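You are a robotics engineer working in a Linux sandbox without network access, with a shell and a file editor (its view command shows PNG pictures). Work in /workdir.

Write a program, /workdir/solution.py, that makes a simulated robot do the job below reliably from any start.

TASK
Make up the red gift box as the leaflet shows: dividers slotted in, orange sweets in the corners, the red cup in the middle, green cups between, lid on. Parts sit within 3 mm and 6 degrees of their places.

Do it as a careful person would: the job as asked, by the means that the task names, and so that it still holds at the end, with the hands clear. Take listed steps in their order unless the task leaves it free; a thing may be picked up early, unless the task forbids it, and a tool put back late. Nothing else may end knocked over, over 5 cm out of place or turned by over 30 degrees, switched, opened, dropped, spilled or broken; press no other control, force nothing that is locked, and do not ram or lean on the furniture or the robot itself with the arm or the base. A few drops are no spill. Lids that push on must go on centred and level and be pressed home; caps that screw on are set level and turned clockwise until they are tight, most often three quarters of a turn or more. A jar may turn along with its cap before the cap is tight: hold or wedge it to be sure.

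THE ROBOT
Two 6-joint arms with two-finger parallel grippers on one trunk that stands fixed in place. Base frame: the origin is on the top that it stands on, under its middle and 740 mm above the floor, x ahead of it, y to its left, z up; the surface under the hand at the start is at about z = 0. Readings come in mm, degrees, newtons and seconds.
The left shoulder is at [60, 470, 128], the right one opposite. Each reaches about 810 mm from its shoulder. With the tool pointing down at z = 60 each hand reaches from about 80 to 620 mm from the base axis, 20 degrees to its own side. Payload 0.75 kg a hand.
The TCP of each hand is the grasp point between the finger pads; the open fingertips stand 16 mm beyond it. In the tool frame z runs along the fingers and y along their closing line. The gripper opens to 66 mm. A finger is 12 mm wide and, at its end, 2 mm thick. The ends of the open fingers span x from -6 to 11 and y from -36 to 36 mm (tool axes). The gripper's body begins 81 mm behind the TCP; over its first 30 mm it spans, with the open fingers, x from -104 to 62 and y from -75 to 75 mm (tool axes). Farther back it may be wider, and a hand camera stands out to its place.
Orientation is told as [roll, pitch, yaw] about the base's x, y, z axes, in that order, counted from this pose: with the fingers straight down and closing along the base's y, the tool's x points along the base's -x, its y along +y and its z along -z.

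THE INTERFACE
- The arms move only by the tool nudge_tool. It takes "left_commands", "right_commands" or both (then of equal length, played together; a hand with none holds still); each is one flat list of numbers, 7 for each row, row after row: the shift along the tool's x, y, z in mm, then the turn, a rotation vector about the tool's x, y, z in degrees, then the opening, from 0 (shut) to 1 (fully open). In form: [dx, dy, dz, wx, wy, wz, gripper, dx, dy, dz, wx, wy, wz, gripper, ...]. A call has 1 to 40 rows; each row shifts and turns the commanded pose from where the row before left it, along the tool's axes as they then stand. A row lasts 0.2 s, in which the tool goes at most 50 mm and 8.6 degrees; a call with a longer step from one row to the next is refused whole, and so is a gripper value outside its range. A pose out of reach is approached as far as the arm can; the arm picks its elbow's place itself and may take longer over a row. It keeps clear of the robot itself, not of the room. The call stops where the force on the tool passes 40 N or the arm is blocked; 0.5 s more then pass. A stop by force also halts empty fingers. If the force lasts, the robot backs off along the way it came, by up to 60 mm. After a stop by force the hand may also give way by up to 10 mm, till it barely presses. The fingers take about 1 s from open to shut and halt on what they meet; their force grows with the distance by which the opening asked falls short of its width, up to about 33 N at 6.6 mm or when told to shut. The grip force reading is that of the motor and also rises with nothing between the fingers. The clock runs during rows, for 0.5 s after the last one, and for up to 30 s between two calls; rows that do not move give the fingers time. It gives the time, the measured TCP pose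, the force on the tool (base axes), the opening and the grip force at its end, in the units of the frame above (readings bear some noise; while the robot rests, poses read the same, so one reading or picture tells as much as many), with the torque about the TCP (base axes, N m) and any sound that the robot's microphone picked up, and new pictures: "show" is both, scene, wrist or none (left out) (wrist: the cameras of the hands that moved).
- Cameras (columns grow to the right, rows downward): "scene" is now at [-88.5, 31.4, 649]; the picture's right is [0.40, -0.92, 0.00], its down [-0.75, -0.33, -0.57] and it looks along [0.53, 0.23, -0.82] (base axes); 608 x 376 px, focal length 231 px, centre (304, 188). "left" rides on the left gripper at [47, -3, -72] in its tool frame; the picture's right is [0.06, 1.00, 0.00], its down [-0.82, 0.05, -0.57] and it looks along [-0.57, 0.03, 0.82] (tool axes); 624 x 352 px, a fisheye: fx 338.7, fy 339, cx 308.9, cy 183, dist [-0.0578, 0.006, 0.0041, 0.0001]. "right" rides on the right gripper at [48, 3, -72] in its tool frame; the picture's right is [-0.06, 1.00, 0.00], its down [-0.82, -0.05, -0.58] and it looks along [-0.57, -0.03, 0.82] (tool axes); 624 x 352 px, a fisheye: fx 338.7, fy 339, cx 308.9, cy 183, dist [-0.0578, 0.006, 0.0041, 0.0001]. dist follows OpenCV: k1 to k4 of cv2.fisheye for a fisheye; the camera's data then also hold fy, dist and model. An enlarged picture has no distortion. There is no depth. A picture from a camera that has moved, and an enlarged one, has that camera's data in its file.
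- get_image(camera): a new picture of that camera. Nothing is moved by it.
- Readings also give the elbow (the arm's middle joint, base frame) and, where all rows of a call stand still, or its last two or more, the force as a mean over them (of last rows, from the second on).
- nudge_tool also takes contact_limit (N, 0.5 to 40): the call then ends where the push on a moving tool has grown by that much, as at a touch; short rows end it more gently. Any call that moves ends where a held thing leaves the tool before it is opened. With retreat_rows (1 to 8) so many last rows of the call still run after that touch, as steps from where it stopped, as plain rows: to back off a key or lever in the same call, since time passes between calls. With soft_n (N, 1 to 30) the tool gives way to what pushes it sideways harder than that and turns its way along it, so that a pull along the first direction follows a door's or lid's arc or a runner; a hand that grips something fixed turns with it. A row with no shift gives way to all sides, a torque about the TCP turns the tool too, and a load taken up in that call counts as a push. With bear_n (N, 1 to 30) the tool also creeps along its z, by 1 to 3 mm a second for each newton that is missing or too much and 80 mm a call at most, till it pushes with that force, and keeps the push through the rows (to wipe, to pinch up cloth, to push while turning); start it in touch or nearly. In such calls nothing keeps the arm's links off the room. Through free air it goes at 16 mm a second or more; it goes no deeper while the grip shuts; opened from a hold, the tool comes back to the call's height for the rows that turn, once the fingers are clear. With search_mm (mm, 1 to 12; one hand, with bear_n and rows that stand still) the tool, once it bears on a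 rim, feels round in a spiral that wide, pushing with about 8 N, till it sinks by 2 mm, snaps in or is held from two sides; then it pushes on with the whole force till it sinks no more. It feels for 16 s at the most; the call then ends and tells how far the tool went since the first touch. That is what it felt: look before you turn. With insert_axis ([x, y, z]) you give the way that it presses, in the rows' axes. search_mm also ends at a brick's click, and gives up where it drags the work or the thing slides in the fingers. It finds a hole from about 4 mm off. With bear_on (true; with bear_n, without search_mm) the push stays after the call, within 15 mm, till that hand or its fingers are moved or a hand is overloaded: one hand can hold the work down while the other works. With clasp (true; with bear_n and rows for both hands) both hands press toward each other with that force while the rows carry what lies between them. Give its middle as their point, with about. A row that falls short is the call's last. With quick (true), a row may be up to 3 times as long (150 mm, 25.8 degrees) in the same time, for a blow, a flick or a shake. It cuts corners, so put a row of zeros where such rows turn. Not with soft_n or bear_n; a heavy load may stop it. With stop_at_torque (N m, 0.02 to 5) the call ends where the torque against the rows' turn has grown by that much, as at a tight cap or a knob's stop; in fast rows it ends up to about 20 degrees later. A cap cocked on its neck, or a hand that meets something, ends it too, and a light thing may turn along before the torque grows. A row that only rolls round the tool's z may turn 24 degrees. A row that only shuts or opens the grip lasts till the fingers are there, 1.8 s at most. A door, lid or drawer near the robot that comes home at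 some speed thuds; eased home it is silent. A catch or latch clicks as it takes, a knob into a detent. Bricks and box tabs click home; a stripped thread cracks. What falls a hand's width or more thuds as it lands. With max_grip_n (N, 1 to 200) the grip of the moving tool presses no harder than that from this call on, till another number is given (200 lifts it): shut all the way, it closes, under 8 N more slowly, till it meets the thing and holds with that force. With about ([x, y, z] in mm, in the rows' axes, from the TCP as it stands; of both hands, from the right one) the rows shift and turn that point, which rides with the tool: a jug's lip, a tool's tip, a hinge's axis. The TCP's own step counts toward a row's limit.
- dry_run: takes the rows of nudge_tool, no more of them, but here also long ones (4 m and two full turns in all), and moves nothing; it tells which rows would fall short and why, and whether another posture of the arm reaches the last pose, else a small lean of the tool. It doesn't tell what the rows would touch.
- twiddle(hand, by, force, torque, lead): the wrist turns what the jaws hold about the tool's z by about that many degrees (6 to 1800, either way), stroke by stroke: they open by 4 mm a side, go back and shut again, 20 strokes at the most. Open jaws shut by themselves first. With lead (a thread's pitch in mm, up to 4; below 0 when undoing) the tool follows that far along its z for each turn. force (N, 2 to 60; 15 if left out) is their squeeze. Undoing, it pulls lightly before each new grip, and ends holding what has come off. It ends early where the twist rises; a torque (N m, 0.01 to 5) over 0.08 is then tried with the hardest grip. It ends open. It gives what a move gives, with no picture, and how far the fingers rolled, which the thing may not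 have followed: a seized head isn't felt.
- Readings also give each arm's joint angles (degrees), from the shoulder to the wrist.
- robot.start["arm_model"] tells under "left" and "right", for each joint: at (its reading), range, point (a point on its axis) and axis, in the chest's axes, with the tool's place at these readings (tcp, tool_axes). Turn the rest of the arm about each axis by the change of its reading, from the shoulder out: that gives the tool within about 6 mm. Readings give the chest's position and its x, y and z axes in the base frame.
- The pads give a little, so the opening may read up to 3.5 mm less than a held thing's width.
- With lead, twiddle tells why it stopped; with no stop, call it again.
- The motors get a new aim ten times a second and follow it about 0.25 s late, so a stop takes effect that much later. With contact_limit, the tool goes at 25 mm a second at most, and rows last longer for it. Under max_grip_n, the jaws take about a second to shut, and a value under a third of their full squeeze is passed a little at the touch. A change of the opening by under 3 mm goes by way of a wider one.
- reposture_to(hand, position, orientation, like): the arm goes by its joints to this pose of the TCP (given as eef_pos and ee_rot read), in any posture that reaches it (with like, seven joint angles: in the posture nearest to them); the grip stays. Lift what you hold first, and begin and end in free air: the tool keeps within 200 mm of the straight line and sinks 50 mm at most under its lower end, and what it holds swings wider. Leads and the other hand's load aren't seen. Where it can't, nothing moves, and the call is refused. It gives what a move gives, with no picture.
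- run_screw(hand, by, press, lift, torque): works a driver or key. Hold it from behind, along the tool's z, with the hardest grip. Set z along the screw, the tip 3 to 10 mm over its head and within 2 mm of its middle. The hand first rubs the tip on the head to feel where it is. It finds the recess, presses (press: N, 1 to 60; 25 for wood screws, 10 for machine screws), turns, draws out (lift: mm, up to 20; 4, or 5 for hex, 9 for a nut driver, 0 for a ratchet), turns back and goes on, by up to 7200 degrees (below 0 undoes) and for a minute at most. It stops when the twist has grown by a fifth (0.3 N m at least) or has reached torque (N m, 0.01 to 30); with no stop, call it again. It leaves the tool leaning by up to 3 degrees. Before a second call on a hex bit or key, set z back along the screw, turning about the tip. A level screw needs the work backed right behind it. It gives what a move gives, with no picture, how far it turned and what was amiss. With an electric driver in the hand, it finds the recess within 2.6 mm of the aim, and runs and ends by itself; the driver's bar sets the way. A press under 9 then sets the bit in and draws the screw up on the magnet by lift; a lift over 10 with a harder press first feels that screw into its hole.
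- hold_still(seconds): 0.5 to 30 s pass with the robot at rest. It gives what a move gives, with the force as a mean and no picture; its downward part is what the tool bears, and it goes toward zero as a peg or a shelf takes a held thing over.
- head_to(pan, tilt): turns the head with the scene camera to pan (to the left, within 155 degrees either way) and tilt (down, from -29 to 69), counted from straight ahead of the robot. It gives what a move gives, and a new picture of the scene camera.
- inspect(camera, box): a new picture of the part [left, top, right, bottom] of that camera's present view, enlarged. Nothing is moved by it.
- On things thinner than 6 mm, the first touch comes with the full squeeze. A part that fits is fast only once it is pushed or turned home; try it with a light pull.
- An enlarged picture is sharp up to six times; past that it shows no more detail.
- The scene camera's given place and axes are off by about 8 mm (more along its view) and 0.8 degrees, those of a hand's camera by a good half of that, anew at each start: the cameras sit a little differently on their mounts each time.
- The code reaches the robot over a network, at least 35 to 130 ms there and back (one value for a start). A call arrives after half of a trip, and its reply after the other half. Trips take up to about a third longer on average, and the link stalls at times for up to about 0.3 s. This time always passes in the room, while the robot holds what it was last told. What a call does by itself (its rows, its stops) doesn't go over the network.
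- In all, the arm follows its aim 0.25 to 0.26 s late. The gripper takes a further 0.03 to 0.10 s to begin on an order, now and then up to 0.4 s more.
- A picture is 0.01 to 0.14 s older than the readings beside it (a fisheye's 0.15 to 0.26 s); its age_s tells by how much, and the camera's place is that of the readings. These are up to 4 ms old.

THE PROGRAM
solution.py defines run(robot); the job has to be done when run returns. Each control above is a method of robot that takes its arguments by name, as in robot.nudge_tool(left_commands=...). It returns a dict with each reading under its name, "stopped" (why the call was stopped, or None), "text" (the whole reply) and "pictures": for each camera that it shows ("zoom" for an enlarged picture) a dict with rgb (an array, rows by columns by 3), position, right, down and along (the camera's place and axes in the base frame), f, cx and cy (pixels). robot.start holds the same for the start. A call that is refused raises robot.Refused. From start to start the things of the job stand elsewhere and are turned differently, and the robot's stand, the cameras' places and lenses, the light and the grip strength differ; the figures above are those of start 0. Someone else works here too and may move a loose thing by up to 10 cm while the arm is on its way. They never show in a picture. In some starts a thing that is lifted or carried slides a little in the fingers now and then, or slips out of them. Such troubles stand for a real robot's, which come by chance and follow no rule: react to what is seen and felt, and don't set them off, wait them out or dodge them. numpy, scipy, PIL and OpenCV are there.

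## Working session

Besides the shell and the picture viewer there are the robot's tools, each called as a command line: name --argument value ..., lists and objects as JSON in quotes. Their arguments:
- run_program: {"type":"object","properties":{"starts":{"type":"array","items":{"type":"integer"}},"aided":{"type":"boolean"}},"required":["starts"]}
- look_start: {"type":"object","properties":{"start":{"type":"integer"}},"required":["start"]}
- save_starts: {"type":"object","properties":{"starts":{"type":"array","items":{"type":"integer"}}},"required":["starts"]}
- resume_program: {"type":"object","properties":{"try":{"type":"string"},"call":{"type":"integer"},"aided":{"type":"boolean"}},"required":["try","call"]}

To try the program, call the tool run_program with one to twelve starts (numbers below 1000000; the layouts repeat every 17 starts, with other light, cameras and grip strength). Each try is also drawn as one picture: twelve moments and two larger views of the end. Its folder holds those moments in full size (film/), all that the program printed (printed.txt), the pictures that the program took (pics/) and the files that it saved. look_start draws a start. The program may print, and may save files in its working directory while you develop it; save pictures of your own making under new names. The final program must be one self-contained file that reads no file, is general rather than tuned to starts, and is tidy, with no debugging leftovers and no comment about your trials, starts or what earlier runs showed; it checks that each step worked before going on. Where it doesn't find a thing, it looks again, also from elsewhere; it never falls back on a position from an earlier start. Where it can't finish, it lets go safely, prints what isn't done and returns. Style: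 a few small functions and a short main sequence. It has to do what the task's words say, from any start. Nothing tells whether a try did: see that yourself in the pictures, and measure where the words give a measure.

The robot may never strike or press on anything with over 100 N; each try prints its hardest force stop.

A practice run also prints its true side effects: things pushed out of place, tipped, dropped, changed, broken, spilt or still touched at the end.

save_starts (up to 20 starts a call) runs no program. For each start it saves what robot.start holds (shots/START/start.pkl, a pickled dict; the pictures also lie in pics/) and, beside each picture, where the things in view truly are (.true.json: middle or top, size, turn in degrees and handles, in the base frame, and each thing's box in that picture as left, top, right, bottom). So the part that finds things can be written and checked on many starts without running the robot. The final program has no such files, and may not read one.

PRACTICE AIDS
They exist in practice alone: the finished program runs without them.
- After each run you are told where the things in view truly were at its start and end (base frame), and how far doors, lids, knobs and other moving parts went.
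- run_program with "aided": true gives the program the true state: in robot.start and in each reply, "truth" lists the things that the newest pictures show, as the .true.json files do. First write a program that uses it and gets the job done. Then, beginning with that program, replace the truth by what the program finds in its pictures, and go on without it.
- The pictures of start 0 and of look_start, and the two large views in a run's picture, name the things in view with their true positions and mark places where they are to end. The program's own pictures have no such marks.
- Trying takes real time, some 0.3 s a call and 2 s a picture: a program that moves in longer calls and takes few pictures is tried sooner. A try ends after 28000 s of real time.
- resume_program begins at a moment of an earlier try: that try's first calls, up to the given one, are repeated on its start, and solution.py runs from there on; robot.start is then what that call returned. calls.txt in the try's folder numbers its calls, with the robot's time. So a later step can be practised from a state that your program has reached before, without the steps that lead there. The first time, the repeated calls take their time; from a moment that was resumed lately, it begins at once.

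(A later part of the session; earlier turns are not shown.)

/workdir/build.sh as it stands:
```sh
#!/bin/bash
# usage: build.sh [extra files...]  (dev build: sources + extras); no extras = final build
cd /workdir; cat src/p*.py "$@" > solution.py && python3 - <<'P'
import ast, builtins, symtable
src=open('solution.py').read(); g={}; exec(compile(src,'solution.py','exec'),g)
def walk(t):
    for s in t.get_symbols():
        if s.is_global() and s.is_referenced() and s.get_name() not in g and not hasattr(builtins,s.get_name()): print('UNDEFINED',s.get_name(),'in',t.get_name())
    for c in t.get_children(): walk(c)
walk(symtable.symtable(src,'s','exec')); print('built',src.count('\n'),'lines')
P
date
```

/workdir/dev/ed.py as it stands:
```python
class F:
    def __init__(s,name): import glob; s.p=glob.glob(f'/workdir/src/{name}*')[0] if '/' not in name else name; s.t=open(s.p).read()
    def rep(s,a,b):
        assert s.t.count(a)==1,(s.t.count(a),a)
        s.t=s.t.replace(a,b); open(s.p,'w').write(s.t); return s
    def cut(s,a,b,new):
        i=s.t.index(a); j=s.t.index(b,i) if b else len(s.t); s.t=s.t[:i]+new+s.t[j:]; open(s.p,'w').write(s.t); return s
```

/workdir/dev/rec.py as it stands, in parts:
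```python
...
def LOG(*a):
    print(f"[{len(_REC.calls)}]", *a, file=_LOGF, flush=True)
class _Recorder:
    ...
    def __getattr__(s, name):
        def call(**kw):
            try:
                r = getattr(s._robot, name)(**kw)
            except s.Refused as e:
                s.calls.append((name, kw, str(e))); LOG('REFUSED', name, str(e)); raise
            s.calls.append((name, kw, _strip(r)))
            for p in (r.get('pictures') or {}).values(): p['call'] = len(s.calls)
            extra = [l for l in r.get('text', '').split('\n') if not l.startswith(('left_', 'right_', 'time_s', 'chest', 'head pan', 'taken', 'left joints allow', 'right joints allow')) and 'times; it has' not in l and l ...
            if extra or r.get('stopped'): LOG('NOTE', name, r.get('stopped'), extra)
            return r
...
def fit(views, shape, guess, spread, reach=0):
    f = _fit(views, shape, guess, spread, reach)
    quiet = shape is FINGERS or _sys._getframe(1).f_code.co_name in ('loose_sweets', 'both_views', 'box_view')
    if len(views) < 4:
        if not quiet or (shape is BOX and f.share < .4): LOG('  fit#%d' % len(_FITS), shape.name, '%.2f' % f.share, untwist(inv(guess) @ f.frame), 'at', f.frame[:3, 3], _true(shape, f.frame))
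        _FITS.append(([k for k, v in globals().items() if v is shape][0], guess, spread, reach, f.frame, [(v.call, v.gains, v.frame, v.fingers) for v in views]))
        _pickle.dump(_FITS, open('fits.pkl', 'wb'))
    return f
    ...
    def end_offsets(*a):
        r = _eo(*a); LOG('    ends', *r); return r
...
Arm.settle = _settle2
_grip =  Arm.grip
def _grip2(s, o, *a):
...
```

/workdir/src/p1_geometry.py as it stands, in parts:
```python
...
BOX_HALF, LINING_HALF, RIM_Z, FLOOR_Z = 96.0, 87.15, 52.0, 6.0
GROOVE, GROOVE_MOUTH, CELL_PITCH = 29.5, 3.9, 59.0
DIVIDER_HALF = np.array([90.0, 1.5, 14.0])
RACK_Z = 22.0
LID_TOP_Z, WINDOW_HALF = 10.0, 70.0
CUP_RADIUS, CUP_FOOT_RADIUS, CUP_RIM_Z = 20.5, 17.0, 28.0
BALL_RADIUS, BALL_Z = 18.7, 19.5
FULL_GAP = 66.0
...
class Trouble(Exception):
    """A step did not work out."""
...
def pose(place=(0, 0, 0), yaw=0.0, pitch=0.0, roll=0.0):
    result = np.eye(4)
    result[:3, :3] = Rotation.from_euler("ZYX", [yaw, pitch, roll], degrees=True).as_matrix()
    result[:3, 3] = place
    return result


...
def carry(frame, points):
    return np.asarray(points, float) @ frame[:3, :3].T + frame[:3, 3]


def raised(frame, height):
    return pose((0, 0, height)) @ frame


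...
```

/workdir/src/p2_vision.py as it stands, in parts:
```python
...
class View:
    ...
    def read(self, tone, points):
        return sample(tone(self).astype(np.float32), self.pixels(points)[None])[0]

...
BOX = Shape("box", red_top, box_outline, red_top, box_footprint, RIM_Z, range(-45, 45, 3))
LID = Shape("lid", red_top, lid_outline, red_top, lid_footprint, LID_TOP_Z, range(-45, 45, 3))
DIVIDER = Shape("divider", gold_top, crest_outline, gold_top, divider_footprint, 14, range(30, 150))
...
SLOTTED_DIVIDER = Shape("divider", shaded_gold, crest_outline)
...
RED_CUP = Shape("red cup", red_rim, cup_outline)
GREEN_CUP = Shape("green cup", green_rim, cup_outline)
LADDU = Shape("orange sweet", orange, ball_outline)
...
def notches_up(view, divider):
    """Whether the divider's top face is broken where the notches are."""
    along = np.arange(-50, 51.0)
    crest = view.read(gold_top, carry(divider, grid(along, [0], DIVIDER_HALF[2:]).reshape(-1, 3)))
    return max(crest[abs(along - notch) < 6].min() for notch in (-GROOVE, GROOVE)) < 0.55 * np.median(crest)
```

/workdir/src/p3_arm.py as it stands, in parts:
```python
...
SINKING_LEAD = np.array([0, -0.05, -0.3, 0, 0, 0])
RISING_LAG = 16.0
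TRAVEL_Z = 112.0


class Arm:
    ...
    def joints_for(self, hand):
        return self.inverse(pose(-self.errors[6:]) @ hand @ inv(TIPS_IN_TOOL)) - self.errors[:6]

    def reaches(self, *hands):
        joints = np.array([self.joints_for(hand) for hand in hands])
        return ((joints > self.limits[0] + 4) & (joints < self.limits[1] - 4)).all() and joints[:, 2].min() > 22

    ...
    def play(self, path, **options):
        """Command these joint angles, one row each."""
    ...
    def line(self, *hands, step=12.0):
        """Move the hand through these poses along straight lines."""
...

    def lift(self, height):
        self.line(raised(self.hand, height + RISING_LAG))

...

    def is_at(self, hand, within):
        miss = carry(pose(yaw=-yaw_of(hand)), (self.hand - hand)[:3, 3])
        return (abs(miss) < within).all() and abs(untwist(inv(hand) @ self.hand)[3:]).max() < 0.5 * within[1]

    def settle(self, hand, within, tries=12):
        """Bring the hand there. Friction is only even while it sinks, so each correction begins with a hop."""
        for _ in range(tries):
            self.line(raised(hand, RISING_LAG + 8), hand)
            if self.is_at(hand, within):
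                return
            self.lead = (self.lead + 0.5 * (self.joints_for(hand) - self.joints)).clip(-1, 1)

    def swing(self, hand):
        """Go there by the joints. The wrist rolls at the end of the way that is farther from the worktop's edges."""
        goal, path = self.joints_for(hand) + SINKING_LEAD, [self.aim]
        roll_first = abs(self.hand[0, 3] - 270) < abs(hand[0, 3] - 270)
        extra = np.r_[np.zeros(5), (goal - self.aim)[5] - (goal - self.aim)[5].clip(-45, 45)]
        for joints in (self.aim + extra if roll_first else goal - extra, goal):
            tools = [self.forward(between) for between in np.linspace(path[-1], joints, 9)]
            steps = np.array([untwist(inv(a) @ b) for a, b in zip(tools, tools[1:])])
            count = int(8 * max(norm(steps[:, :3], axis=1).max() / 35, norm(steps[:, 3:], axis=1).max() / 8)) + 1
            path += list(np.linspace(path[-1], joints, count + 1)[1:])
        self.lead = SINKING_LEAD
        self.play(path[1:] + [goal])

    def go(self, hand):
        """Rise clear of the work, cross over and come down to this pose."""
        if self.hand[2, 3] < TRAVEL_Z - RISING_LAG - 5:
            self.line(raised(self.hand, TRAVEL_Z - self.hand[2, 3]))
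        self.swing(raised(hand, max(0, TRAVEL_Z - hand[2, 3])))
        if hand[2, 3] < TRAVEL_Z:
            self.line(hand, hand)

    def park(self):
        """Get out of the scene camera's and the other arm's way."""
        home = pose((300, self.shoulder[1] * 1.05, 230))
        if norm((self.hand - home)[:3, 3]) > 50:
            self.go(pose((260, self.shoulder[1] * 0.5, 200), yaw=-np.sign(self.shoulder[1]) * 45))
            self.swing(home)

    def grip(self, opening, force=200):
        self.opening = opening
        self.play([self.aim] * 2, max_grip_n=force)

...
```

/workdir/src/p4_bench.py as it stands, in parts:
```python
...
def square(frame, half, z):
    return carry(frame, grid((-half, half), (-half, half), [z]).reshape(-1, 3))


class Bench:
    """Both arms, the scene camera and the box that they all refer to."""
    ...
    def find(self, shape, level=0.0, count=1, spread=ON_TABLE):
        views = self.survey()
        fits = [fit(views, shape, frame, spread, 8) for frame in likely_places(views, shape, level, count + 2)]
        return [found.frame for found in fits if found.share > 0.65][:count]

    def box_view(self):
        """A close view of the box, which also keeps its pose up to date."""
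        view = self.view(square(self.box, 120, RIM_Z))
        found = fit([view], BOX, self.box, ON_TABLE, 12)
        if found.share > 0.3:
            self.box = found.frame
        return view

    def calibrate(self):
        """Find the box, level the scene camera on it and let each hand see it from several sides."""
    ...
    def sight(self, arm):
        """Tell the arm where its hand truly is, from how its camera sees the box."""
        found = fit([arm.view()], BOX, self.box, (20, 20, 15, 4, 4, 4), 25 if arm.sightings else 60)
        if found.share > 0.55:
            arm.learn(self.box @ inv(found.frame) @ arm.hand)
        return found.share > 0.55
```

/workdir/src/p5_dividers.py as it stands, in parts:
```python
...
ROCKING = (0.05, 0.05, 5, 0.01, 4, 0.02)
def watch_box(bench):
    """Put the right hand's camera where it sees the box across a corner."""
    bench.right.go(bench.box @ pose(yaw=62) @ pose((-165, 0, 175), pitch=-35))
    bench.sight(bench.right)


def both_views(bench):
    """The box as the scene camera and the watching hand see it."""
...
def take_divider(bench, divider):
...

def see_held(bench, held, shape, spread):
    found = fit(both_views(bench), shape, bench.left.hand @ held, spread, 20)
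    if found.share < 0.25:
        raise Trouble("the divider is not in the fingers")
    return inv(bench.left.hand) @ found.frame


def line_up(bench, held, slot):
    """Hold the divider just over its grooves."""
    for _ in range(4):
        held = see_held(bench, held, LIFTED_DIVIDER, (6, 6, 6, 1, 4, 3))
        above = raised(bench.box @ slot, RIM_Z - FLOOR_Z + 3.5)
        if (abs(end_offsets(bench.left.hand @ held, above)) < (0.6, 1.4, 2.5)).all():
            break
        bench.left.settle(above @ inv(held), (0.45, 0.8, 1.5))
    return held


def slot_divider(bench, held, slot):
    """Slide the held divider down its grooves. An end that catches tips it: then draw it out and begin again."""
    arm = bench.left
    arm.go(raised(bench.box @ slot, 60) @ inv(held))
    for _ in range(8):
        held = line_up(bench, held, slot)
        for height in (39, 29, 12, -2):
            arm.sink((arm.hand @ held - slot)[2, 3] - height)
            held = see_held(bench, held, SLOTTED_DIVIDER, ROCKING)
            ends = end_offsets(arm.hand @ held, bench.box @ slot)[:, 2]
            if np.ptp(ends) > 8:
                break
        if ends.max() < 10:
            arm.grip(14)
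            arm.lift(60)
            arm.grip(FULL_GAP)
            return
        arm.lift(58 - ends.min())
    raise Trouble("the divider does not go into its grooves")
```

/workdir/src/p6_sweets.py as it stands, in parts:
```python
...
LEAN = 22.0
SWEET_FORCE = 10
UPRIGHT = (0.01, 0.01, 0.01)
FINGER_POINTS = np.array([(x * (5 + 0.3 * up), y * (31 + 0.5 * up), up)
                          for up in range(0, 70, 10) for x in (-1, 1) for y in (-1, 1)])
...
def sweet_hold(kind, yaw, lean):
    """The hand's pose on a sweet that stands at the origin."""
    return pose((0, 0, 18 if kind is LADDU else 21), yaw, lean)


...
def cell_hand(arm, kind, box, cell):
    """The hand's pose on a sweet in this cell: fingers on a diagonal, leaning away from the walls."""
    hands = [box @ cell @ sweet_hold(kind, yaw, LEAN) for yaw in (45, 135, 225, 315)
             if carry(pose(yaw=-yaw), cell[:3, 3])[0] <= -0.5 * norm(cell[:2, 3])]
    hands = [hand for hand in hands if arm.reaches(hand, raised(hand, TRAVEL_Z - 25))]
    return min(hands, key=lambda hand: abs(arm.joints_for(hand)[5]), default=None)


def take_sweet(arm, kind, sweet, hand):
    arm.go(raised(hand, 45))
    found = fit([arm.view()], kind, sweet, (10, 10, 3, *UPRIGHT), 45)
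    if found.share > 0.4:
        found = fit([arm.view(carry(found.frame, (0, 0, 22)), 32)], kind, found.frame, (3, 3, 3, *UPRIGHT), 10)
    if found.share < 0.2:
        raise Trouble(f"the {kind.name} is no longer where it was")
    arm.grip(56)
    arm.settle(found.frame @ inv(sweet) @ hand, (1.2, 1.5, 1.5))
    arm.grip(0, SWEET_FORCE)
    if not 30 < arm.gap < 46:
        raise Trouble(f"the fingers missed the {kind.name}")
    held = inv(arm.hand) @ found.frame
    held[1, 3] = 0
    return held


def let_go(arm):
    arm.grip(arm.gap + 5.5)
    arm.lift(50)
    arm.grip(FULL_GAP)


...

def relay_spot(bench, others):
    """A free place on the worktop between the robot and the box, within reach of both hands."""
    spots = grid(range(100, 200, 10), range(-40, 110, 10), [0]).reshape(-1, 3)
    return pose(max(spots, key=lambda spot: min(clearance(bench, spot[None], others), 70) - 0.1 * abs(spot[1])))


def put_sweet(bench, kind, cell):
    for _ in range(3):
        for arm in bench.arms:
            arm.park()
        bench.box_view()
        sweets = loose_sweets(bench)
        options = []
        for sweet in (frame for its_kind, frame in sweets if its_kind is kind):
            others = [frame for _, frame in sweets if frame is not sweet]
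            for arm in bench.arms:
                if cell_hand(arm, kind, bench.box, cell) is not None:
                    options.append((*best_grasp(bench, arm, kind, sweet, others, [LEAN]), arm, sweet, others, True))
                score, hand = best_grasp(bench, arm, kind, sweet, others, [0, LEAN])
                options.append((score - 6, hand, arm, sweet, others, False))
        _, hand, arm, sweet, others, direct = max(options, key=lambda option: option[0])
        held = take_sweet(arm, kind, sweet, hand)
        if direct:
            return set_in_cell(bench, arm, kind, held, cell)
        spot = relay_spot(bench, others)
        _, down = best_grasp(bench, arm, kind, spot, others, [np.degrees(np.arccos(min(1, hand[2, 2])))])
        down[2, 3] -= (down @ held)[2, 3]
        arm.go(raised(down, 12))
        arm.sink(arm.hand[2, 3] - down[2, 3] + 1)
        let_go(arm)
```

View /workdir/dev/a.png

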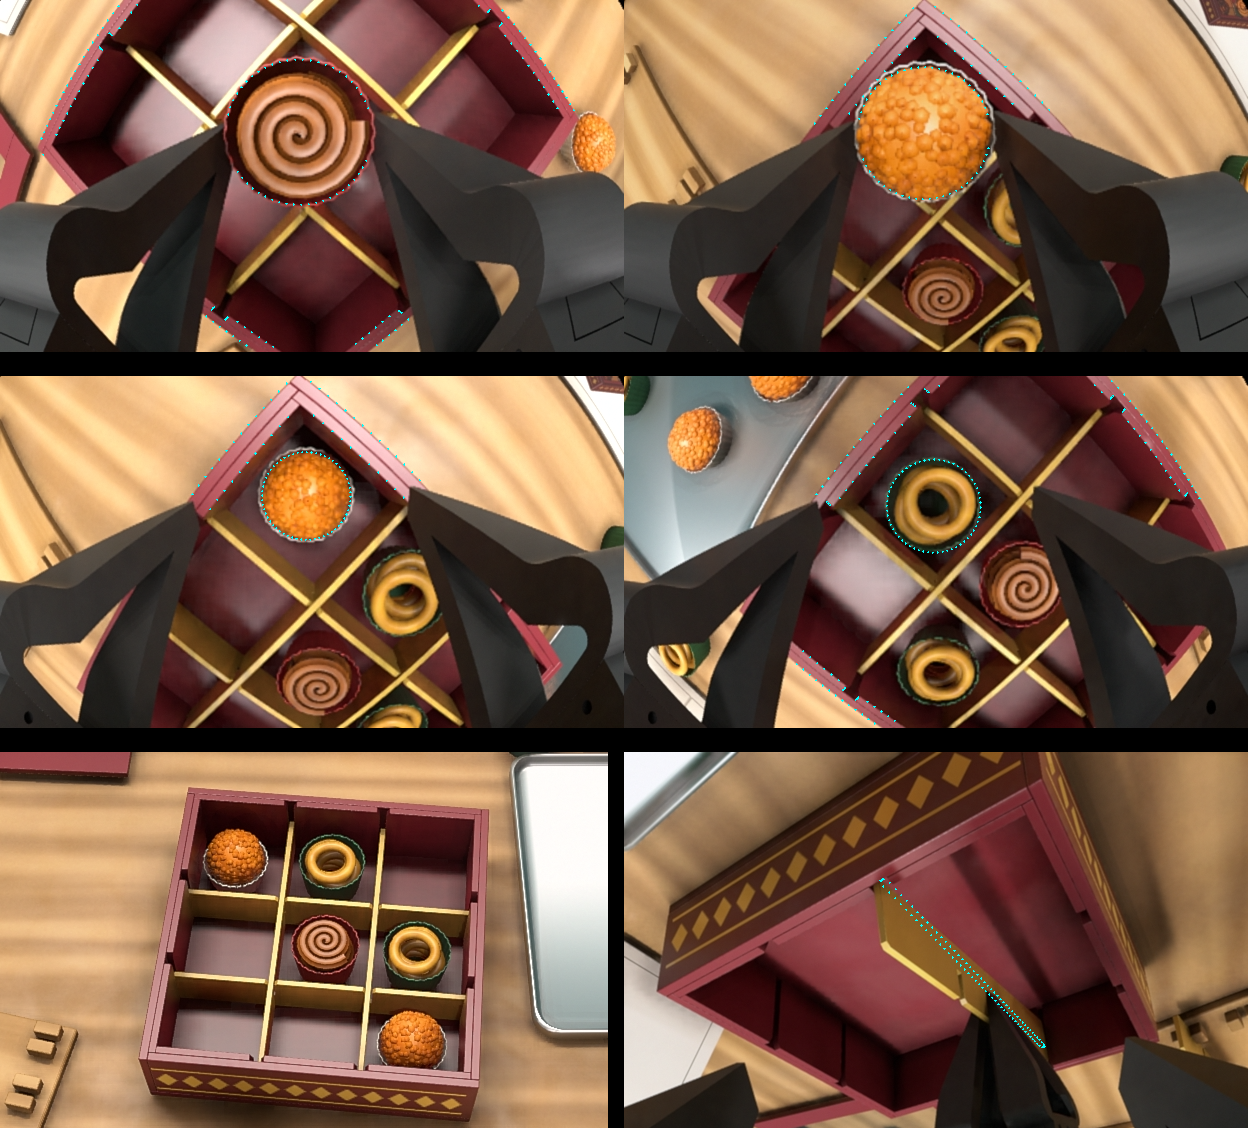

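```bash
cd /workdir && sed -i 's/if s.is_global() and s.is_referenced()/if t.get_name()!="top" and s.is_global() and s.is_referenced()/' build.sh && python3 - <<'E'
exec(open('dev/ed.py').read())
F('p1').rep("20.5, 17.0, 28.0","20.2, 17.0, 26.7").rep("18.7, 19.5","18.4, 20.0")
f=F('p3')
f.rep("RISING_LAG = 16.0\nTRAVEL_Z = 112.0\n","RISING_LEAD = np.array([0, -1.5, -0.9, 0, 0, 0])\nHOP = np.array([0, -2.5, -1.2, 0, 0.9, 0])\nTRAVEL_Z = 110.0\n")
f.cut('    def lift(','    def is_at(','''    def slide(self, height, lead, step):
        heights = np.linspace(0, height, int(abs(height) / step) + 2)[1:]
        self.play([lead + self.joints_for(raised(self.hand, rise)) for rise in heights])

    def lift(self, height):
        self.slide(height, np.where(RISING_LEAD, RISING_LEAD, self.aim - self.joints), 8)

    def sink(self, depth):
        self.slide(-depth, self.aim - self.joints, 4)

''')
f.cut('    def settle(','    def swing(','''    def settle(self, hand, within, tries=14):
        """Bring the hand there. Friction is only even while it sinks, so each correction begins with a hop."""
        self.line(hand, step=8)
        goal = self.joints_for(hand)
        for _ in range(tries):
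            if self.is_at(hand, within):
                return
            self.play([goal + self.lead + HOP * share for share in (1, 1, 0.5, 0)])
            self.lead = (self.lead + 0.5 * (goal - self.joints)).clip(-1, 1)

''')
f.rep('''        if self.hand[2, 3] < TRAVEL_Z - RISING_LAG - 5:
            self.line(raised(self.hand, TRAVEL_Z - self.hand[2, 3]))''','''        if self.hand[2, 3] < TRAVEL_Z - 12:
            self.lift(TRAVEL_Z - self.hand[2, 3])''')
f=F('p5')
f.cut('def see_held(','def line_up(','''def see_held(bench, held, shape, spread):
    """Where the divider is in the fingers, in which it may have rocked."""
    views, hand = both_views(bench), bench.left.hand
    found = max((fit(views, shape, hand @ held @ pose(pitch=rock), spread, 12) for rock in (0, -5, 5, -10, 10)),
                key=lambda result: result.share)
    if found.share < 0.25:
        raise Trouble("the divider is not in the fingers")
    return inv(hand) @ found.frame


''')
f.cut('def slot_divider(','','''def slide_in(bench, held, slot):
    """Slide the held divider down its grooves. An end that catches tips it: then draw it out and aim afresh."""
    arm, shift = bench.left, -0.3
    arm.go(raised(bench.box @ slot, 60) @ inv(held))
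    for _ in range(8):
        held = line_up(bench, held, slot @ pose((shift, 0, 0)))
        for height in (40, 33, 16, -2):
            arm.sink((arm.hand @ held - slot)[2, 3] - height)
            held = see_held(bench, held, SLOTTED_DIVIDER, ROCKING)
            ends = end_offsets(arm.hand @ held, bench.box @ slot)[:, 2]
            if np.ptp(ends) > 7:
                break
        if ends.max() < 10:
            return let_go(arm, 14)
        shift = -0.6 * np.sign(ends[0] - ends[1])
        arm.lift(56 - ends.min())
    raise Trouble("the divider does not go into its grooves")


def is_slotted(bench, slot):
    found = fit(both_views(bench), SLOTTED_DIVIDER, bench.box @ slot, (0.05, 0.3, 3, 0.01, 1, 0.1), 8)
    return found.share > 0.4 and abs(end_offsets(found.frame, bench.box @ slot)).max() < 3


def put_divider(bench, slot, upward):
    """Fill this slot with a divider whose notches point up, or down."""
    watch_box(bench)
    bench.left.park()
    if is_slotted(bench, slot):
        return
    for divider in bench.find(DIVIDER, RACK_Z, 4):
        if abs((inv(bench.box) @ divider)[:2, 3]).max() > BOX_HALF:
            if notches_up(bench.view(square(divider, 60, 14)), divider) == upward:
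                slide_in(bench, take_divider(bench, divider), slot)
                bench.left.park()
                if is_slotted(bench, slot):
                    return
                raise Trouble("the divider is not seated")
    raise Trouble("no fitting divider is in sight")

''')
f.rep('''    bench.right.go(bench.box @ pose(yaw=62) @ pose((-165, 0, 175), pitch=-35))
    bench.sight(bench.right)
''','''    post = bench.box @ pose(yaw=62) @ pose((-165, 0, 175), pitch=-35)
    if not bench.right.is_at(post, (25, 25, 25)):
        bench.right.go(post)
    bench.sight(bench.right)


def let_go(arm, opening):
    arm.grip(opening)
    arm.lift(50)
    arm.grip(FULL_GAP)
''')
f=F('p6')
f.rep("18 if kind is LADDU else 21","24")
f.cut('def take_sweet(','def relay_spot(','''def grip_sweet(arm, kind, sweet, hand, opening):
    arm.grip(opening)
    arm.settle(raised(hand, 20), (1.5, 1.5, 4))
    arm.settle(hand, (1.2, 1.5, 1.2))
    arm.grip(0, SWEET_FORCE)
    if not 30 < arm.gap < 46:
        raise Trouble(f"the fingers missed the {kind.name}")
    held = inv(arm.hand) @ sweet
    held[1, 3] = 0
    return held


def take_sweet(arm, kind, sweet, hand):
    arm.go(raised(hand, 36))
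    found = fit([arm.view()], kind, sweet, (10, 10, 3, *UPRIGHT), 50)
    if found.share < 0.45:
        raise Trouble(f"the {kind.name} is no longer where it was")
    return grip_sweet(arm, kind, found.frame, found.frame @ inv(sweet) @ hand, 56)


def see_cell(bench, arm, kind, sweet):
    """The poses of the box and of a sweet in or over it, both as this hand sees them."""
    view = arm.view()
    box = fit([view], BOX, bench.box, (5, 5, 4, 0.7, 0.7, 1), 25)
    found = fit([view], kind, sweet, (4, 4, 3, *UPRIGHT), 20)
    if box.share < 0.4 or found.share < 0.3:
        raise Trouble(f"the {kind.name} and its cell are not both in sight")
    return box.frame, found.frame


def set_in_cell(bench, arm, kind, held, cell):
    """Set the held sweet down in the middle of its cell, and take it up again for as long as it is off."""
    hold = inv(bench.box @ cell) @ cell_hand(arm, kind, bench.box, cell)
    arm.go(raised(bench.box @ cell @ hold, 56))
    for _ in range(5):
        box, sweet = see_cell(bench, arm, kind, arm.hand @ held)
        hand = box @ cell @ hold
        hand[:3, 3] += (box @ cell - hand @ inv(arm.hand) @ sweet)[:3, 3]
        hand[2, 3] = max(hand[2, 3], box[2, 3] + LOWEST_TIPS)
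        arm.settle(raised(hand, 32), (1.5, 1.5, 3))
        arm.settle(hand, (0.8, 1, 1.5))
        let_go(arm, arm.gap + 5)
        box, sweet = see_cell(bench, arm, kind, box @ cell)
        off = (inv(box @ cell) @ sweet)[:2, 3]
        if norm(off) < 2:
            return
        sweet = box @ cell @ pose((*off, 0))
        held = grip_sweet(arm, kind, sweet, sweet @ hold, 46)
        arm.lift(50)
    raise Trouble(f"the {kind.name} does not stay in the middle of its cell")


''')
f.rep("SWEET_FORCE = 10\n","SWEET_FORCE = 10\nLOWEST_TIPS = 31.0\n")
f.rep("        let_go(arm)\n","        let_go(arm, 54)\n    raise Trouble(f\"no hand can bring the {kind.name} to its cell\")\n")
f.rep("        _, hand, arm, sweet, others, direct = max(","        if not any(option[1] is not None for option in options):\n            raise Trouble(f\"no {kind.name} is in sight and in reach\")\n        _, hand, arm, sweet, others, direct = max(")
F('p3').rep("self.play([self.aim] * 2, max_grip_n=force)","self.play([self.aim] * 3, max_grip_n=force)")
E
cat > src/p7_lid.py <<'E'

# ---------------------------------------------------------------- lid

def knob_hand(arm, lid, box):
    """A hold on the knob, in the lid's frame, with which the hand reaches both the lid and the box."""
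    holds = [pose((0, 0, 17), yaw, pitch) for pitch in (0, -12, -24) for yaw in (-45, -90, 0)]
    for hold in holds:
        if arm.reaches(*(raised(place @ hold, height) for place in (lid, box) for height in (0, TRAVEL_Z - 17))):
            return hold
    raise Trouble("the lid is out of reach")


def put_lid(bench):
    arm = bench.left
    for each in bench.arms:
        each.park()
    bench.box_view()
    lids = bench.find(LID)
    if not lids:
        raise Trouble("the lid is not in sight")
    hold = knob_hand(arm, lids[0], bench.box)
    watch_box(bench)
    arm.go(raised(lids[0] @ hold, 80))
    lid = fit([arm.view()], LID, lids[0], (10, 10, 4, 0.7, 0.7, 3), 40)
    arm.grip(36)
    arm.settle(lid.frame @ hold, (1, 1.5, 2))
    arm.grip(0)
    held = inv(arm.hand) @ lid.frame
    arm.go(raised(bench.box, RIM_Z + 12) @ inv(held))

    def look(guess):
        views = [bench.view(square(bench.box, 120, RIM_Z)), bench.right.view(carry(bench.box, (0, 0, RIM_Z)), 135)]
        return fit(views, LID, guess, (6, 6, 6, 3, 3, 3), 20).frame

    for _ in range(3):
        held = inv(arm.hand) @ look(arm.hand @ held)
        arm.settle(raised(bench.box, RIM_Z + 4) @ inv(held), (0.7, 0.7, 1.5))
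    arm.sink(14)
    look(arm.hand @ held)
    let_go(arm, 36)
    arm.park()
    look(raised(bench.box, RIM_Z - 5))

E
cat > src/p8_main.py <<'E'

# ---------------------------------------------------------------- the job

def steps():
    """What there is to do, in the leaflet's order: a name, a function and its arguments."""
    for yaw, side in ((-90, -1), (-90, 1), (0, -1), (0, 1)):
        yield "divider", put_divider, (pose(yaw=yaw) @ pose((0, side * GROOVE, FLOOR_Z + DIVIDER_HALF[2])), yaw != 0)
    for kind, cells in ((RED_CUP, [(0, 0)]), (GREEN_CUP, [(1, 0), (0, 1), (0, -1), (-1, 0)]),
                        (LADDU, [(1, 1), (1, -1), (-1, 1), (-1, -1)])):
        for x, y in cells:
            yield kind.name, put_sweet, (kind, pose((x * CELL_PITCH, y * CELL_PITCH, FLOOR_Z)))
    yield "lid", put_lid, ()


def clear_hands(bench):
    for arm in bench.arms:
        if arm.opening < FULL_GAP:
            let_go(arm, min(arm.gap + 6, FULL_GAP))
        arm.park()


def run(robot):
    bench = Bench(robot)
    bench.calibrate()
    for name, step, arguments in steps():
        for _ in range(3):
            try:
                step(bench, *arguments)
                break
            except Trouble as trouble:
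                print(f"{name}: {trouble}")
                clear_hands(bench)
        else:
            return
    clear_hands(bench)
E
python3 - <<'E'
exec(open('/workdir/dev/ed.py').read())
f=F('/workdir/dev/rec.py')
f.rep("('loose_sweets', 'both_views', 'box_view')","('loose_sweets', 'both_views', 'box_view', '<genexpr>')")
f.t+='''_bprint = print
def print(*a, **k):
    _bprint(*a, **k)
    if 'file' not in k: LOG('PRINT', *a)
_steps = steps
def steps():
    for s in list(_steps())[globals().get('SKIP', 0):]:
        LOG('STEP', s[0], *[x[:2, 3] for x in s[2] if isinstance(x, np.ndarray)]); yield s
'''
f.rep('_grip =  Arm','_grip = Arm')
E
./build.sh dev/rec.py
```

```text
built 1093 lines
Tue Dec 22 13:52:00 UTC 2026
```

run_program --starts '[29,30,17,19]' --aided true

```text
start 29: the program ran to its end; ended at 797 s after 609 calls; force stops 0; side effects: none; picture: runs/018_start29/film.png
truly, at the start (base frame, mm): 
truly, at the end (base frame, mm): red gift box middle [318.0, 10.0, 26.0], turned 93.0 degrees; gold divider middle [347.0, 12.0, 20.0], turned -87.0 degrees; gold divider middle [288.0, 8.0, 20.0], turned -87.0 degrees; gold divider middle [316.0, 39.0, 20.0], turned 3.0 degrees; gold divider middle [319.0, -19.0, 20.0], turned 4.0 degrees; orange laddu middle [379.0, -45.0, 25.0], turned -83.0 degrees; orange laddu middle [255.0, 67.0, 25.0], turned 38.0 degrees; orange laddu middle [132.0, -304.0, 19.0], turned -55.0 degrees; orange laddu middle [374.0, 73.0, 25.0], turned 46.0 degrees; cup of fried rings middle [321.0, -49.0, 22.0], turned 51.0 degrees; cup of fried rings middle [377.0, 12.0, 22.0], turned -92.0 degrees; cup of fried rings middle [258.0, 7.0, 22.0], turned 142.0 degrees; cup of fried rings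 middle [315.0, 69.0, 22.0], turned 176.0 degrees; cup of fried coils middle [317.0, 11.0, 22.0], turned -119.0 degrees; window lid middle [485.0, 236.0, 17.0], turned -94.0 degrees; brass barrel middle [335.0, -465.0, 57.0], turned -90.0 degrees
orange sweet: the orange sweet is no longer where it was
orange sweet: the right arm stopped: stopped in row 3 (right hand): the held thing left the tool; the commanded pose is now the measured one
orange sweet: the right arm stopped: stopped in row 4 (right hand): the held thing left the tool; the commanded pose is now the measured one
orange sweet: the right arm stopped: stopped in row 3 (right hand): the held thing left the tool; the commanded pose is now the measured one

start 30: the program ran to its end; ended at 873 s after 619 calls; force stops 0; side effects: none; picture: runs/018_start30/film.png
truly, at the start (base frame, mm): 
truly, at the end (base frame, mm): red gift box middle [341.0, 5.0, 26.0], turned -82.0 degrees; gold divider middle [370.0, 10.0, 20.0], turned -82.0 degrees; gold divider middle [313.0, 1.0, 20.0], turned -82.0 degrees; gold divider middle [345.0, -24.0, 20.0], turned 8.0 degrees; gold divider middle [337.0, 34.0, 20.0], turned 7.0 degrees; orange laddu middle [275.0, 55.0, 25.0], turned 145.0 degrees; orange laddu middle [407.0, -47.0, 25.0], turned 179.0 degrees; orange laddu middle [291.0, -68.0, 25.0], turned 170.0 degrees; orange laddu middle [391.0, 72.0, 25.0], turned -27.0 degrees; cup of fried rings middle [349.0, -55.0, 22.0], turned 40.0 degrees; cup of fried rings middle [283.0, -3.0, 22.0], turned -58.0 degrees; cup of fried rings middle [399.0, 13.0, 22.0], turned 18.0 degrees; cup of fried rings middle [335.0, 65.0, 22.0], turned -157.0 degrees; cup of fried coils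 middle [342.0, 4.0, 22.0], turned 24.0 degrees; window lid middle [484.0, 235.0, 17.0], turned -91.0 degrees; brass barrel middle [335.0, -465.0, 57.0], turned -90.0 degrees
orange sweet: the right arm stopped: stopped in row 5 (right hand): the held thing left the tool; the commanded pose is now the measured one
orange sweet: no orange sweet is in sight and in reach
orange sweet: no orange sweet is in sight and in reach

start 17: the program ran to its end; ended at 714 s after 513 calls; force stops 1, the hardest at 48 N; side effects: none; picture: runs/018_start17/film.png
truly, at the start (base frame, mm): red gift box middle [322.0, 109.0, 26.0], turned -93.0 degrees; gold divider middle [237.0, 340.0, 22.0], turned -88.0 degrees; gold divider middle [273.0, 341.0, 22.0], turned -88.0 degrees; gold divider middle [309.0, 342.0, 22.0], turned -88.0 degrees; gold divider middle [345.0, 344.0, 22.0], turned -88.0 degrees; orange laddu middle [272.0, -95.0, 23.0], turned -43.0 degrees; orange laddu middle [189.0, -241.0, 19.0], turned 164.0 degrees; orange laddu middle [271.0, -209.0, 23.0], turned -175.0 degrees; orange laddu middle [399.0, -49.0, 23.0], turned -144.0 degrees; cup of fried rings middle [82.0, 102.0, 16.0], turned -165.0 degrees; cup of fried rings middle [344.0, -207.0, 20.0], turned -34.0 degrees; cup of fried rings middle [413.0, -121.0, 20.0], turned 33.0 degrees; cup of fried rings middle [188.0, -117.0, 16.0], turned 165.0 degrees; cup of fried coils middle [417.0, -206.0, 20.0], turned 107.0 degrees; window lid middle [490.0, 327.0, 17.0], turned -89.0 degrees; square steel tray middle [342.0, -134.0, 6.0], turned -89.0 degrees
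truly, at the end (base frame, mm): red gift box middle [322.0, 109.0, 26.0], turned -93.0 degrees; gold divider middle [351.0, 107.0, 20.0], turned -93.0 degrees; gold divider middle [293.0, 111.0, 20.0], turned -93.0 degrees; gold divider middle [323.0, 138.0, 20.0], turned -3.0 degrees; gold divider middle [321.0, 79.0, 20.0], turned -3.0 degrees; orange laddu middle [391.0, 156.0, 25.0], turned 12.0 degrees; orange laddu middle [189.0, -242.0, 19.0], turned 165.0 degrees; orange laddu middle [271.0, -209.0, 23.0], turned -175.0 degrees; orange laddu middle [392.0, 174.0, 58.0], turned -27.0 degrees; cup of fried rings middle [324.0, 167.0, 22.0], turned -177.0 degrees; cup of fried rings middle [318.0, 49.0, 22.0], turned -19.0 degrees; cup of fried rings middle [263.0, 113.0, 22.0], turned -16.0 degrees; cup of fried rings middle [380.0, 106.0, 22.0], turned -11.0 degrees; cup of fried coils middle [323.0, 110.0, 22.0], turned -138.0 degrees; window lid middle [490.0, 327.0, 17.0], turned -89.0 degrees; red handwheel middle [380.0, 486.0, 38.0], turned 180.0 degrees
red cup: the red cup is no longer where it was
orange sweet: the left arm stopped: stopped in row 3 (left hand): the held thing left the tool; the commanded pose is now the measured one
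orange sweet: the left arm stopped: stopped in row 5 (left hand): the force on the tool passed its limit at 48 N (the readings are from after the stop); the commanded pose is now the measured one
orange sweet: the right arm stopped: stopped in row 4 (right hand): the held thing left the tool; the commanded pose is now the measured one

start 19: the program ran to its end; ended at 843 s after 616 calls; force stops 0; side effects: none; picture: runs/018_start19/film.png
truly, at the start (base frame, mm): red gift box middle [305.0, 61.0, 26.0], turned -94.0 degrees; gold divider middle [275.0, 295.0, 22.0], turned -96.0 degrees; gold divider middle [311.0, 292.0, 22.0], turned -96.0 degrees; gold divider middle [347.0, 288.0, 22.0], turned -96.0 degrees; gold divider middle [383.0, 284.0, 22.0], turned -96.0 degrees; orange laddu middle [129.0, -140.0, 19.0], turned -68.0 degrees; orange laddu middle [159.0, -293.0, 19.0], turned 19.0 degrees; orange laddu middle [262.0, -252.0, 23.0], turned 179.0 degrees; orange laddu middle [427.0, -111.0, 23.0], turned 133.0 degrees; cup of fried rings middle [99.0, -45.0, 16.0], turned 172.0 degrees; cup of fried rings middle [466.0, -378.0, 16.0], turned -9.0 degrees; cup of fried rings middle [407.0, -274.0, 20.0], turned 168.0 degrees; cup of fried rings middle [327.0, -231.0, 20.0], turned -118.0 degrees; cup of fried coils middle [404.0, -197.0, 20.0], turned 28.0 degrees; window lid middle [539.0, 267.0, 17.0], turned -90.0 degrees; square steel tray middle [342.0, -185.0, 6.0], turned -95.0 degrees
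truly, at the end (base frame, mm): red gift box middle [306.0, 60.0, 26.0], turned -94.0 degrees; gold divider middle [335.0, 58.0, 20.0], turned -94.0 degrees; gold divider middle [276.0, 62.0, 20.0], turned -94.0 degrees; gold divider middle [303.0, 31.0, 20.0], turned -4.0 degrees; gold divider middle [308.0, 89.0, 20.0], turned -4.0 degrees; orange laddu middle [369.0, 116.0, 25.0], turned 107.0 degrees; orange laddu middle [157.0, -294.0, 19.0], turned 20.0 degrees; orange laddu middle [361.0, -2.0, 25.0], turned -31.0 degrees; orange laddu middle [427.0, -111.0, 23.0], turned 133.0 degrees; cup of fried rings middle [310.0, 119.0, 22.0], turned 138.0 degrees; cup of fried rings middle [248.0, 65.0, 22.0], turned -178.0 degrees; cup of fried rings middle [303.0, 2.0, 22.0], turned 170.0 degrees; cup of fried rings middle [365.0, 56.0, 22.0], turned 41.0 degrees; cup of fried coils middle [305.0, 60.0, 22.0], turned -140.0 degrees; window lid middle [539.0, 267.0, 17.0], turned -90.0 degrees; brass barrel middle [335.0, -415.0, 57.0], turned -90.0 degrees
orange sweet: the left arm stopped: stopped in row 4 (left hand): the held thing left the tool; the commanded pose is now the measured one
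orange sweet: the right arm stopped: stopped in row 4 (right hand): the held thing left the tool; the commanded pose is now the measured one
orange sweet: the right arm stopped: stopped in row 4 (right hand): the held thing left the tool; the commanded pose is now the measured one
orange sweet: the right arm stopped: stopped in row 4 (right hand): the held thing left the tool; the commanded pose is now the measured one
```

```bash
cd /workdir && grep -E "PRINT|NOTE|REFUSED|real|Error" runs/018_*/log.txt | cut -c1-250
```

```text
runs/018_start17/log.txt:[235] PRINT red cup: the red cup is no longer where it was
runs/018_start17/log.txt:[454] NOTE nudge_tool stopped in row 3 (left hand): the held thing left the tool; the commanded pose is now the measured one ['stopped in row 3 (left hand): the held thing left the tool; the commanded pose is now the measured
runs/018_start17/log.txt:[455] PRINT orange sweet: the left arm stopped: stopped in row 3 (left hand): the held thing left the tool; the commanded pose is now the measured one
runs/018_start17/log.txt:[485] NOTE nudge_tool stopped in row 5 (left hand): the force on the tool passed its limit at 48 N (the readings are from after the stop); the commanded pose is now the measured one ['stops so far: 1, the hardest at 48 N', 's
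runs/018_start17/log.txt:[486] NOTE reposture_to None ['stops so far: 1, the hardest at 48 N']
runs/018_start17/log.txt:[486] PRINT orange sweet: the left arm stopped: stopped in row 5 (left hand): the force on the tool passed its limit at 48 N (the readings are from after the stop); the commanded pose is now the measured one
runs/018_start17/log.txt:[487] NOTE nudge_tool None ['stops so far: 1, the hardest at 48 N']
runs/018_start17/log.txt:[488] NOTE nudge_tool None ['stops so far: 1, the hardest at 48 N']
runs/018_start17/log.txt:[489] NOTE nudge_tool None ['stops so far: 1, the hardest at 48 N']
runs/018_start17/log.txt:[490] NOTE nudge_tool None ['stops so far: 1, the hardest at 48 N']
runs/018_start17/log.txt:[491] NOTE nudge_tool None ['stops so far: 1, the hardest at 48 N']
runs/018_start17/log.txt:[497] NOTE nudge_tool None ['stops so far: 1, the hardest at 48 N']
runs/018_start17/log.txt:[498] NOTE nudge_tool None ['stops so far: 1, the hardest at 48 N']
runs/018_start17/log.txt:[500] NOTE nudge_tool None ['stops so far: 1, the hardest at 48 N']
runs/018_start17/log.txt:[501] NOTE nudge_tool None ['stops so far: 1, the hardest at 48 N']
runs/018_start17/log.txt:[502] NOTE nudge_tool None ['stops so far: 1, the hardest at 48 N']
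runs/018_start17/log.txt:[503] NOTE nudge_tool None ['stops so far: 1, the hardest at 48 N']
runs/018_start17/log.txt:[504] NOTE nudge_tool None ['stops so far: 1, the hardest at 48 N']
runs/018_start17/log.txt:[505] NOTE nudge_tool None ['stops so far: 1, the hardest at 48 N']
runs/018_start17/log.txt:[506] NOTE nudge_tool stopped in row 4 (right hand): the held thing left the tool; the commanded pose is now the measured one ['stops so far: 1, the hardest at 48 N', 'stopped in row 4 (right hand): the held thing left the to
runs/018_start17/log.txt:[507] NOTE reposture_to None ['stops so far: 1, the hardest at 48 N']
runs/018_start17/log.txt:[507] PRINT orange sweet: the right arm stopped: stopped in row 4 (right hand): the held thing left the tool; the commanded pose is now the measured one
runs/018_start17/log.txt:[508] NOTE nudge_tool None ['stops so far: 1, the hardest at 48 N']
runs/018_start17/log.txt:[509] NOTE nudge_tool None ['stops so far: 1, the hardest at 48 N']
runs/018_start17/log.txt:[510] NOTE nudge_tool None ['stops so far: 1, the hardest at 48 N']
runs/018_start17/log.txt:[511] NOTE nudge_tool None ['stops so far: 1, the hardest at 48 N']
runs/018_start17/log.txt:[512] NOTE nudge_tool None ['stops so far: 1, the hardest at 48 N']
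runs/018_start17/log.txt:[513] NOTE nudge_tool None ['stops so far: 1, the hardest at 48 N']
runs/018_start17/log.txt:[513] real 640 cpu 35
runs/018_start19/log.txt:[455] NOTE nudge_tool stopped in row 4 (left hand): the held thing left the tool; the commanded pose is now the measured one ['stopped in row 4 (left hand): the held thing left the tool; the commanded pose is now the measured
runs/018_start19/log.txt:[456] PRINT orange sweet: the left arm stopped: stopped in row 4 (left hand): the held thing left the tool; the commanded pose is now the measured one
runs/018_start19/log.txt:[563] NOTE nudge_tool stopped in row 4 (right hand): the held thing left the tool; the commanded pose is now the measured one ['stopped in row 4 (right hand): the held thing left the tool; the commanded pose is now the measur
runs/018_start19/log.txt:[564] PRINT orange sweet: the right arm stopped: stopped in row 4 (right hand): the held thing left the tool; the commanded pose is now the measured one
runs/018_start19/log.txt:[585] NOTE nudge_tool stopped in row 4 (right hand): the held thing left the tool; the commanded pose is now the measured one ['stopped in row 4 (right hand): the held thing left the tool; the commanded pose is now the measur
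runs/018_start19/log.txt:[586] PRINT orange sweet: the right arm stopped: stopped in row 4 (right hand): the held thing left the tool; the commanded pose is now the measured one
runs/018_start19/log.txt:[609] NOTE nudge_tool stopped in row 4 (right hand): the held thing left the tool; the commanded pose is now the measured one ['stopped in row 4 (right hand): the held thing left the tool; the commanded pose is now the measur
runs/018_start19/log.txt:[610] PRINT orange sweet: the right arm stopped: stopped in row 4 (right hand): the held thing left the tool; the commanded pose is now the measured one
runs/018_start19/log.txt:[616] real 745 cpu 37
runs/018_start29/log.txt:[492] PRINT orange sweet: the orange sweet is no longer where it was
runs/018_start29/log.txt:[556] NOTE nudge_tool stopped in row 3 (right hand): the held thing left the tool; the commanded pose is now the measured one ['stopped in row 3 (right hand): the held thing left the tool; the commanded pose is now the measur
runs/018_start29/log.txt:[557] PRINT orange sweet: the right arm stopped: stopped in row 3 (right hand): the held thing left the tool; the commanded pose is now the measured one
runs/018_start29/log.txt:[580] NOTE nudge_tool stopped in row 4 (right hand): the held thing left the tool; the commanded pose is now the measured one ['stopped in row 4 (right hand): the held thing left the tool; the commanded pose is now the measur
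runs/018_start29/log.txt:[581] PRINT orange sweet: the right arm stopped: stopped in row 4 (right hand): the held thing left the tool; the commanded pose is now the measured one
runs/018_start29/log.txt:[602] NOTE nudge_tool stopped in row 3 (right hand): the held thing left the tool; the commanded pose is now the measured one ['stopped in row 3 (right hand): the held thing left the tool; the commanded pose is now the measur
runs/018_start29/log.txt:[603] PRINT orange sweet: the right arm stopped: stopped in row 3 (right hand): the held thing left the tool; the commanded pose is now the measured one
runs/018_start29/log.txt:[609] real 725 cpu 37
runs/018_start30/log.txt:[602] NOTE nudge_tool stopped in row 5 (right hand): the held thing left the tool; the commanded pose is now the measured one ['stopped in row 5 (right hand): the held thing left the tool; the commanded pose is now the measur
runs/018_start30/log.txt:[603] PRINT orange sweet: the right arm stopped: stopped in row 5 (right hand): the held thing left the tool; the commanded pose is now the measured one
runs/018_start30/log.txt:[614] PRINT orange sweet: no orange sweet is in sight and in reach
runs/018_start30/log.txt:[619] PRINT orange sweet: no orange sweet is in sight and in reach
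runs/018_start30/log.txt:[619] real 795 cpu 37
```

```bash
cd /workdir && python3 - <<'E'
exec(open('dev/ed.py').read())
F('/workdir/dev/rec.py').rep("'taken', 'left joints","'taken', 'stops so far', 'stopped in', 'left joints").rep("    _bprint(*a, **k)\n    if 'file' not in k: LOG('PRINT', *a)","    if 'file' in k: _bprint(*a, **k)\n    else: LOG('PRINT', *a)").rep("if extra or r.get('stopped'): LOG('NOTE', name, r.get('stopped'), extra)","if extra: LOG('NOTE', name, extra)")
import re,glob
for f in sorted(glob.glob('runs/018*/log.txt')):
    L=open(f).read().split('\n'); o={'orange':[], 'cup':[]}
    for i,l in enumerate(L):
        if ' grip ' in l and float(l.split()[-1])>25:
            fl=[x for x in L[:i] if 'fit#' in x][-1]; st=L[i-1]
            num=lambda s:[float(x) for x in re.findall(r'-?\d+\.?\d*',s)]
            n=num(st); tip=n[4]+n[7]; fz=num(fl.split(' at ')[1]); k='orange' if 'orange' in fl else 'cup'
            tz=fz[5]-(19 if k=='orange' else 16) if len(fz)>5 else float('nan')
            o[k].append('%s h%.1f(%+.1f) g%s%s'%(l.split()[2][0],tip-fz[2],fz[2]-tz,l.split()[-1],'!' if any('left the tool' in x for x in L[i+1:i+3]) else ''))
    print(f[5:16],*o['orange'],sep=' | '); print('      ',*o['cup'],sep=' | ')
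E
sed -n '/^\[44[0-9]/,/^\[486/p' runs/018_start17/log.txt | grep -v NOTE | cut -c1-150; grep -B2 "no longer" runs/018_*/log.txt | cut -c1-180; grep -B14 "603. PRINT" runs/018_start30/log.txt | cut -c1-150
```

```text
[440]   sweets o195,-235 o279,-89 o278,-203 o407,-42
[443]   fit#329 orange sweet 0.80 [1.0 -0.5 2.4 0.0 0.0 0.0] at [280.7 -89.9 4.4] 
[445]     settle 1 [0.2 -1.2 -2.3] at [280.7 -89.9 48.4]
[448]     settle 3 [-0.0 0.6 0.9] at [280.7 -89.9 28.4]
[449]     grip left 35.7
[453]   fit#330 box 0.93 [0.7 1.1 -1.4 -0.0 0.2 -0.5] at [328.5 116.5 -1.4] 
[453]   fit#331 orange sweet 0.79 [0.1 -0.3 -3.4 0.0 0.0 -0.0] at [392.8 170.4 61.5] 
[455] PRINT orange sweet: the left arm stopped: stopped in row 3 (left hand): the held thing left the tool; the commanded pose is now the measured one
[465]   sweets o195,-235 o278,-203 o408,-42
[468]   fit#338 orange sweet 0.78 [-1.8 -1.0 3.7 0.0 -0.0 0.0] at [406.5 -43.3 5.5] true 399 -49 23 y-144 t0
[470]     settle 1 [0.1 1.1 -2.7] at [406.5 -43.3 49.5]
[475]     settle 5 [-0.8 -0.0 -0.8] at [406.5 -43.3 29.5]
[476]     grip left 36.0
[480]   fit#339 box 0.81 [0.3 0.8 0.8 0.0 0.1 -0.5] at [328.1 116.3 0.8] true 322 109 26 y-93 t0
[480]   fit#340 orange sweet 0.77 [0.1 -0.1 -0.5 0.0 0.0 -0.0] at [390.8 170.6 65.6] true 384 164 82 y-27 t1
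[484]     settle 4 [1.7 -0.4 2.4] at [390.0 170.6 63.8]
runs/018_start17/log.txt-[232]   sweets o195,-234 g352,-201 r425,-200 g421,-115 g86,106 o279,-89 o408,-42 g193,-110 o278,-203
runs/018_start17/log.txt-[235]   fit#229 red cup 0.08 [-3.2 -3.7 -0.0 0.0 -0.0 -0.0] at [422.3 -204.1 2.1] 
runs/018_start17/log.txt:[235] PRINT red cup: the red cup is no longer where it was
--
runs/018_start29/log.txt-[489]   sweets o134,-307 o242,-252
runs/018_start29/log.txt-[492]   fit#324 orange sweet 0.43 [-4.7 1.3 -6.2 -0.0 -0.0 0.0] at [237.9 -250.8 -4.3] true 242 -243 23 y144 t0
runs/018_start29/log.txt:[492] PRINT orange sweet: the orange sweet is no longer where it was
[561]   fit#346 orange sweet 0.68 [0.9 -0.4 -3.8 0.0 0.0 -0.0] at [246.7 -296.6 -1.9] true 240 -310 23 y-176 t0
[565]     settle 3 [-0.7 1.0 -0.1] at [246.7 -296.6 42.1]
[566]     settle 1 [0.6 1.0 -0.6] at [246.7 -296.6 22.1]
[567]     grip right 35.7
[571]   fit#347 box 0.92 [-1.5 2.6 -2.4 -0.1 -0.0 0.0] at [344.2 22.7 -2.4] true 341 5 26 y-82 t0
[571]   fit#348 orange sweet 0.60 [0.2 0.1 1.1 -0.0 0.0 0.0] at [296.0 -46.5 62.3] true 294 -63 87 y162 t0
[572]     settle 1 [1.1 -0.9 -2.3] at [293.5 -43.5 60.6]
[577]     settle 5 [0.3 0.7 1.0] at [293.5 -43.5 28.6]
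[581]   fit#349 box 0.95 [-2.4 1.4 -6.7 0.2 -0.2 -0.1] at [343.5 21.4 -6.7] true 341 5 26 y-82 t0
[581]   fit#350 orange sweet 0.75 [1.4 0.8 -2.6 -0.0 0.0 -0.0] at [294.9 -42.7 1.0] true 292 -59 25 y161 t0
[585]     settle 3 [-0.5 -0.1 -0.4] at [294.9 -42.7 42.9]
[600]     settle 15 [-0.1 0.2 1.8] at [294.9 -42.7 22.9]
[601]     grip right 34.5
[602] NOTE nudge_tool stopped in row 5 (right hand): the held thing left the tool; the commanded pose is now the measured one ['stopped in row 5 (righ
[603] PRINT orange sweet: the right arm stopped: stopped in row 5 (right hand): the held thing left the tool; the commanded pose is now the measured oTraceback (most recent call last):
  File "<stdin>", line 10, in <module>
IndexError: list index out of range
```

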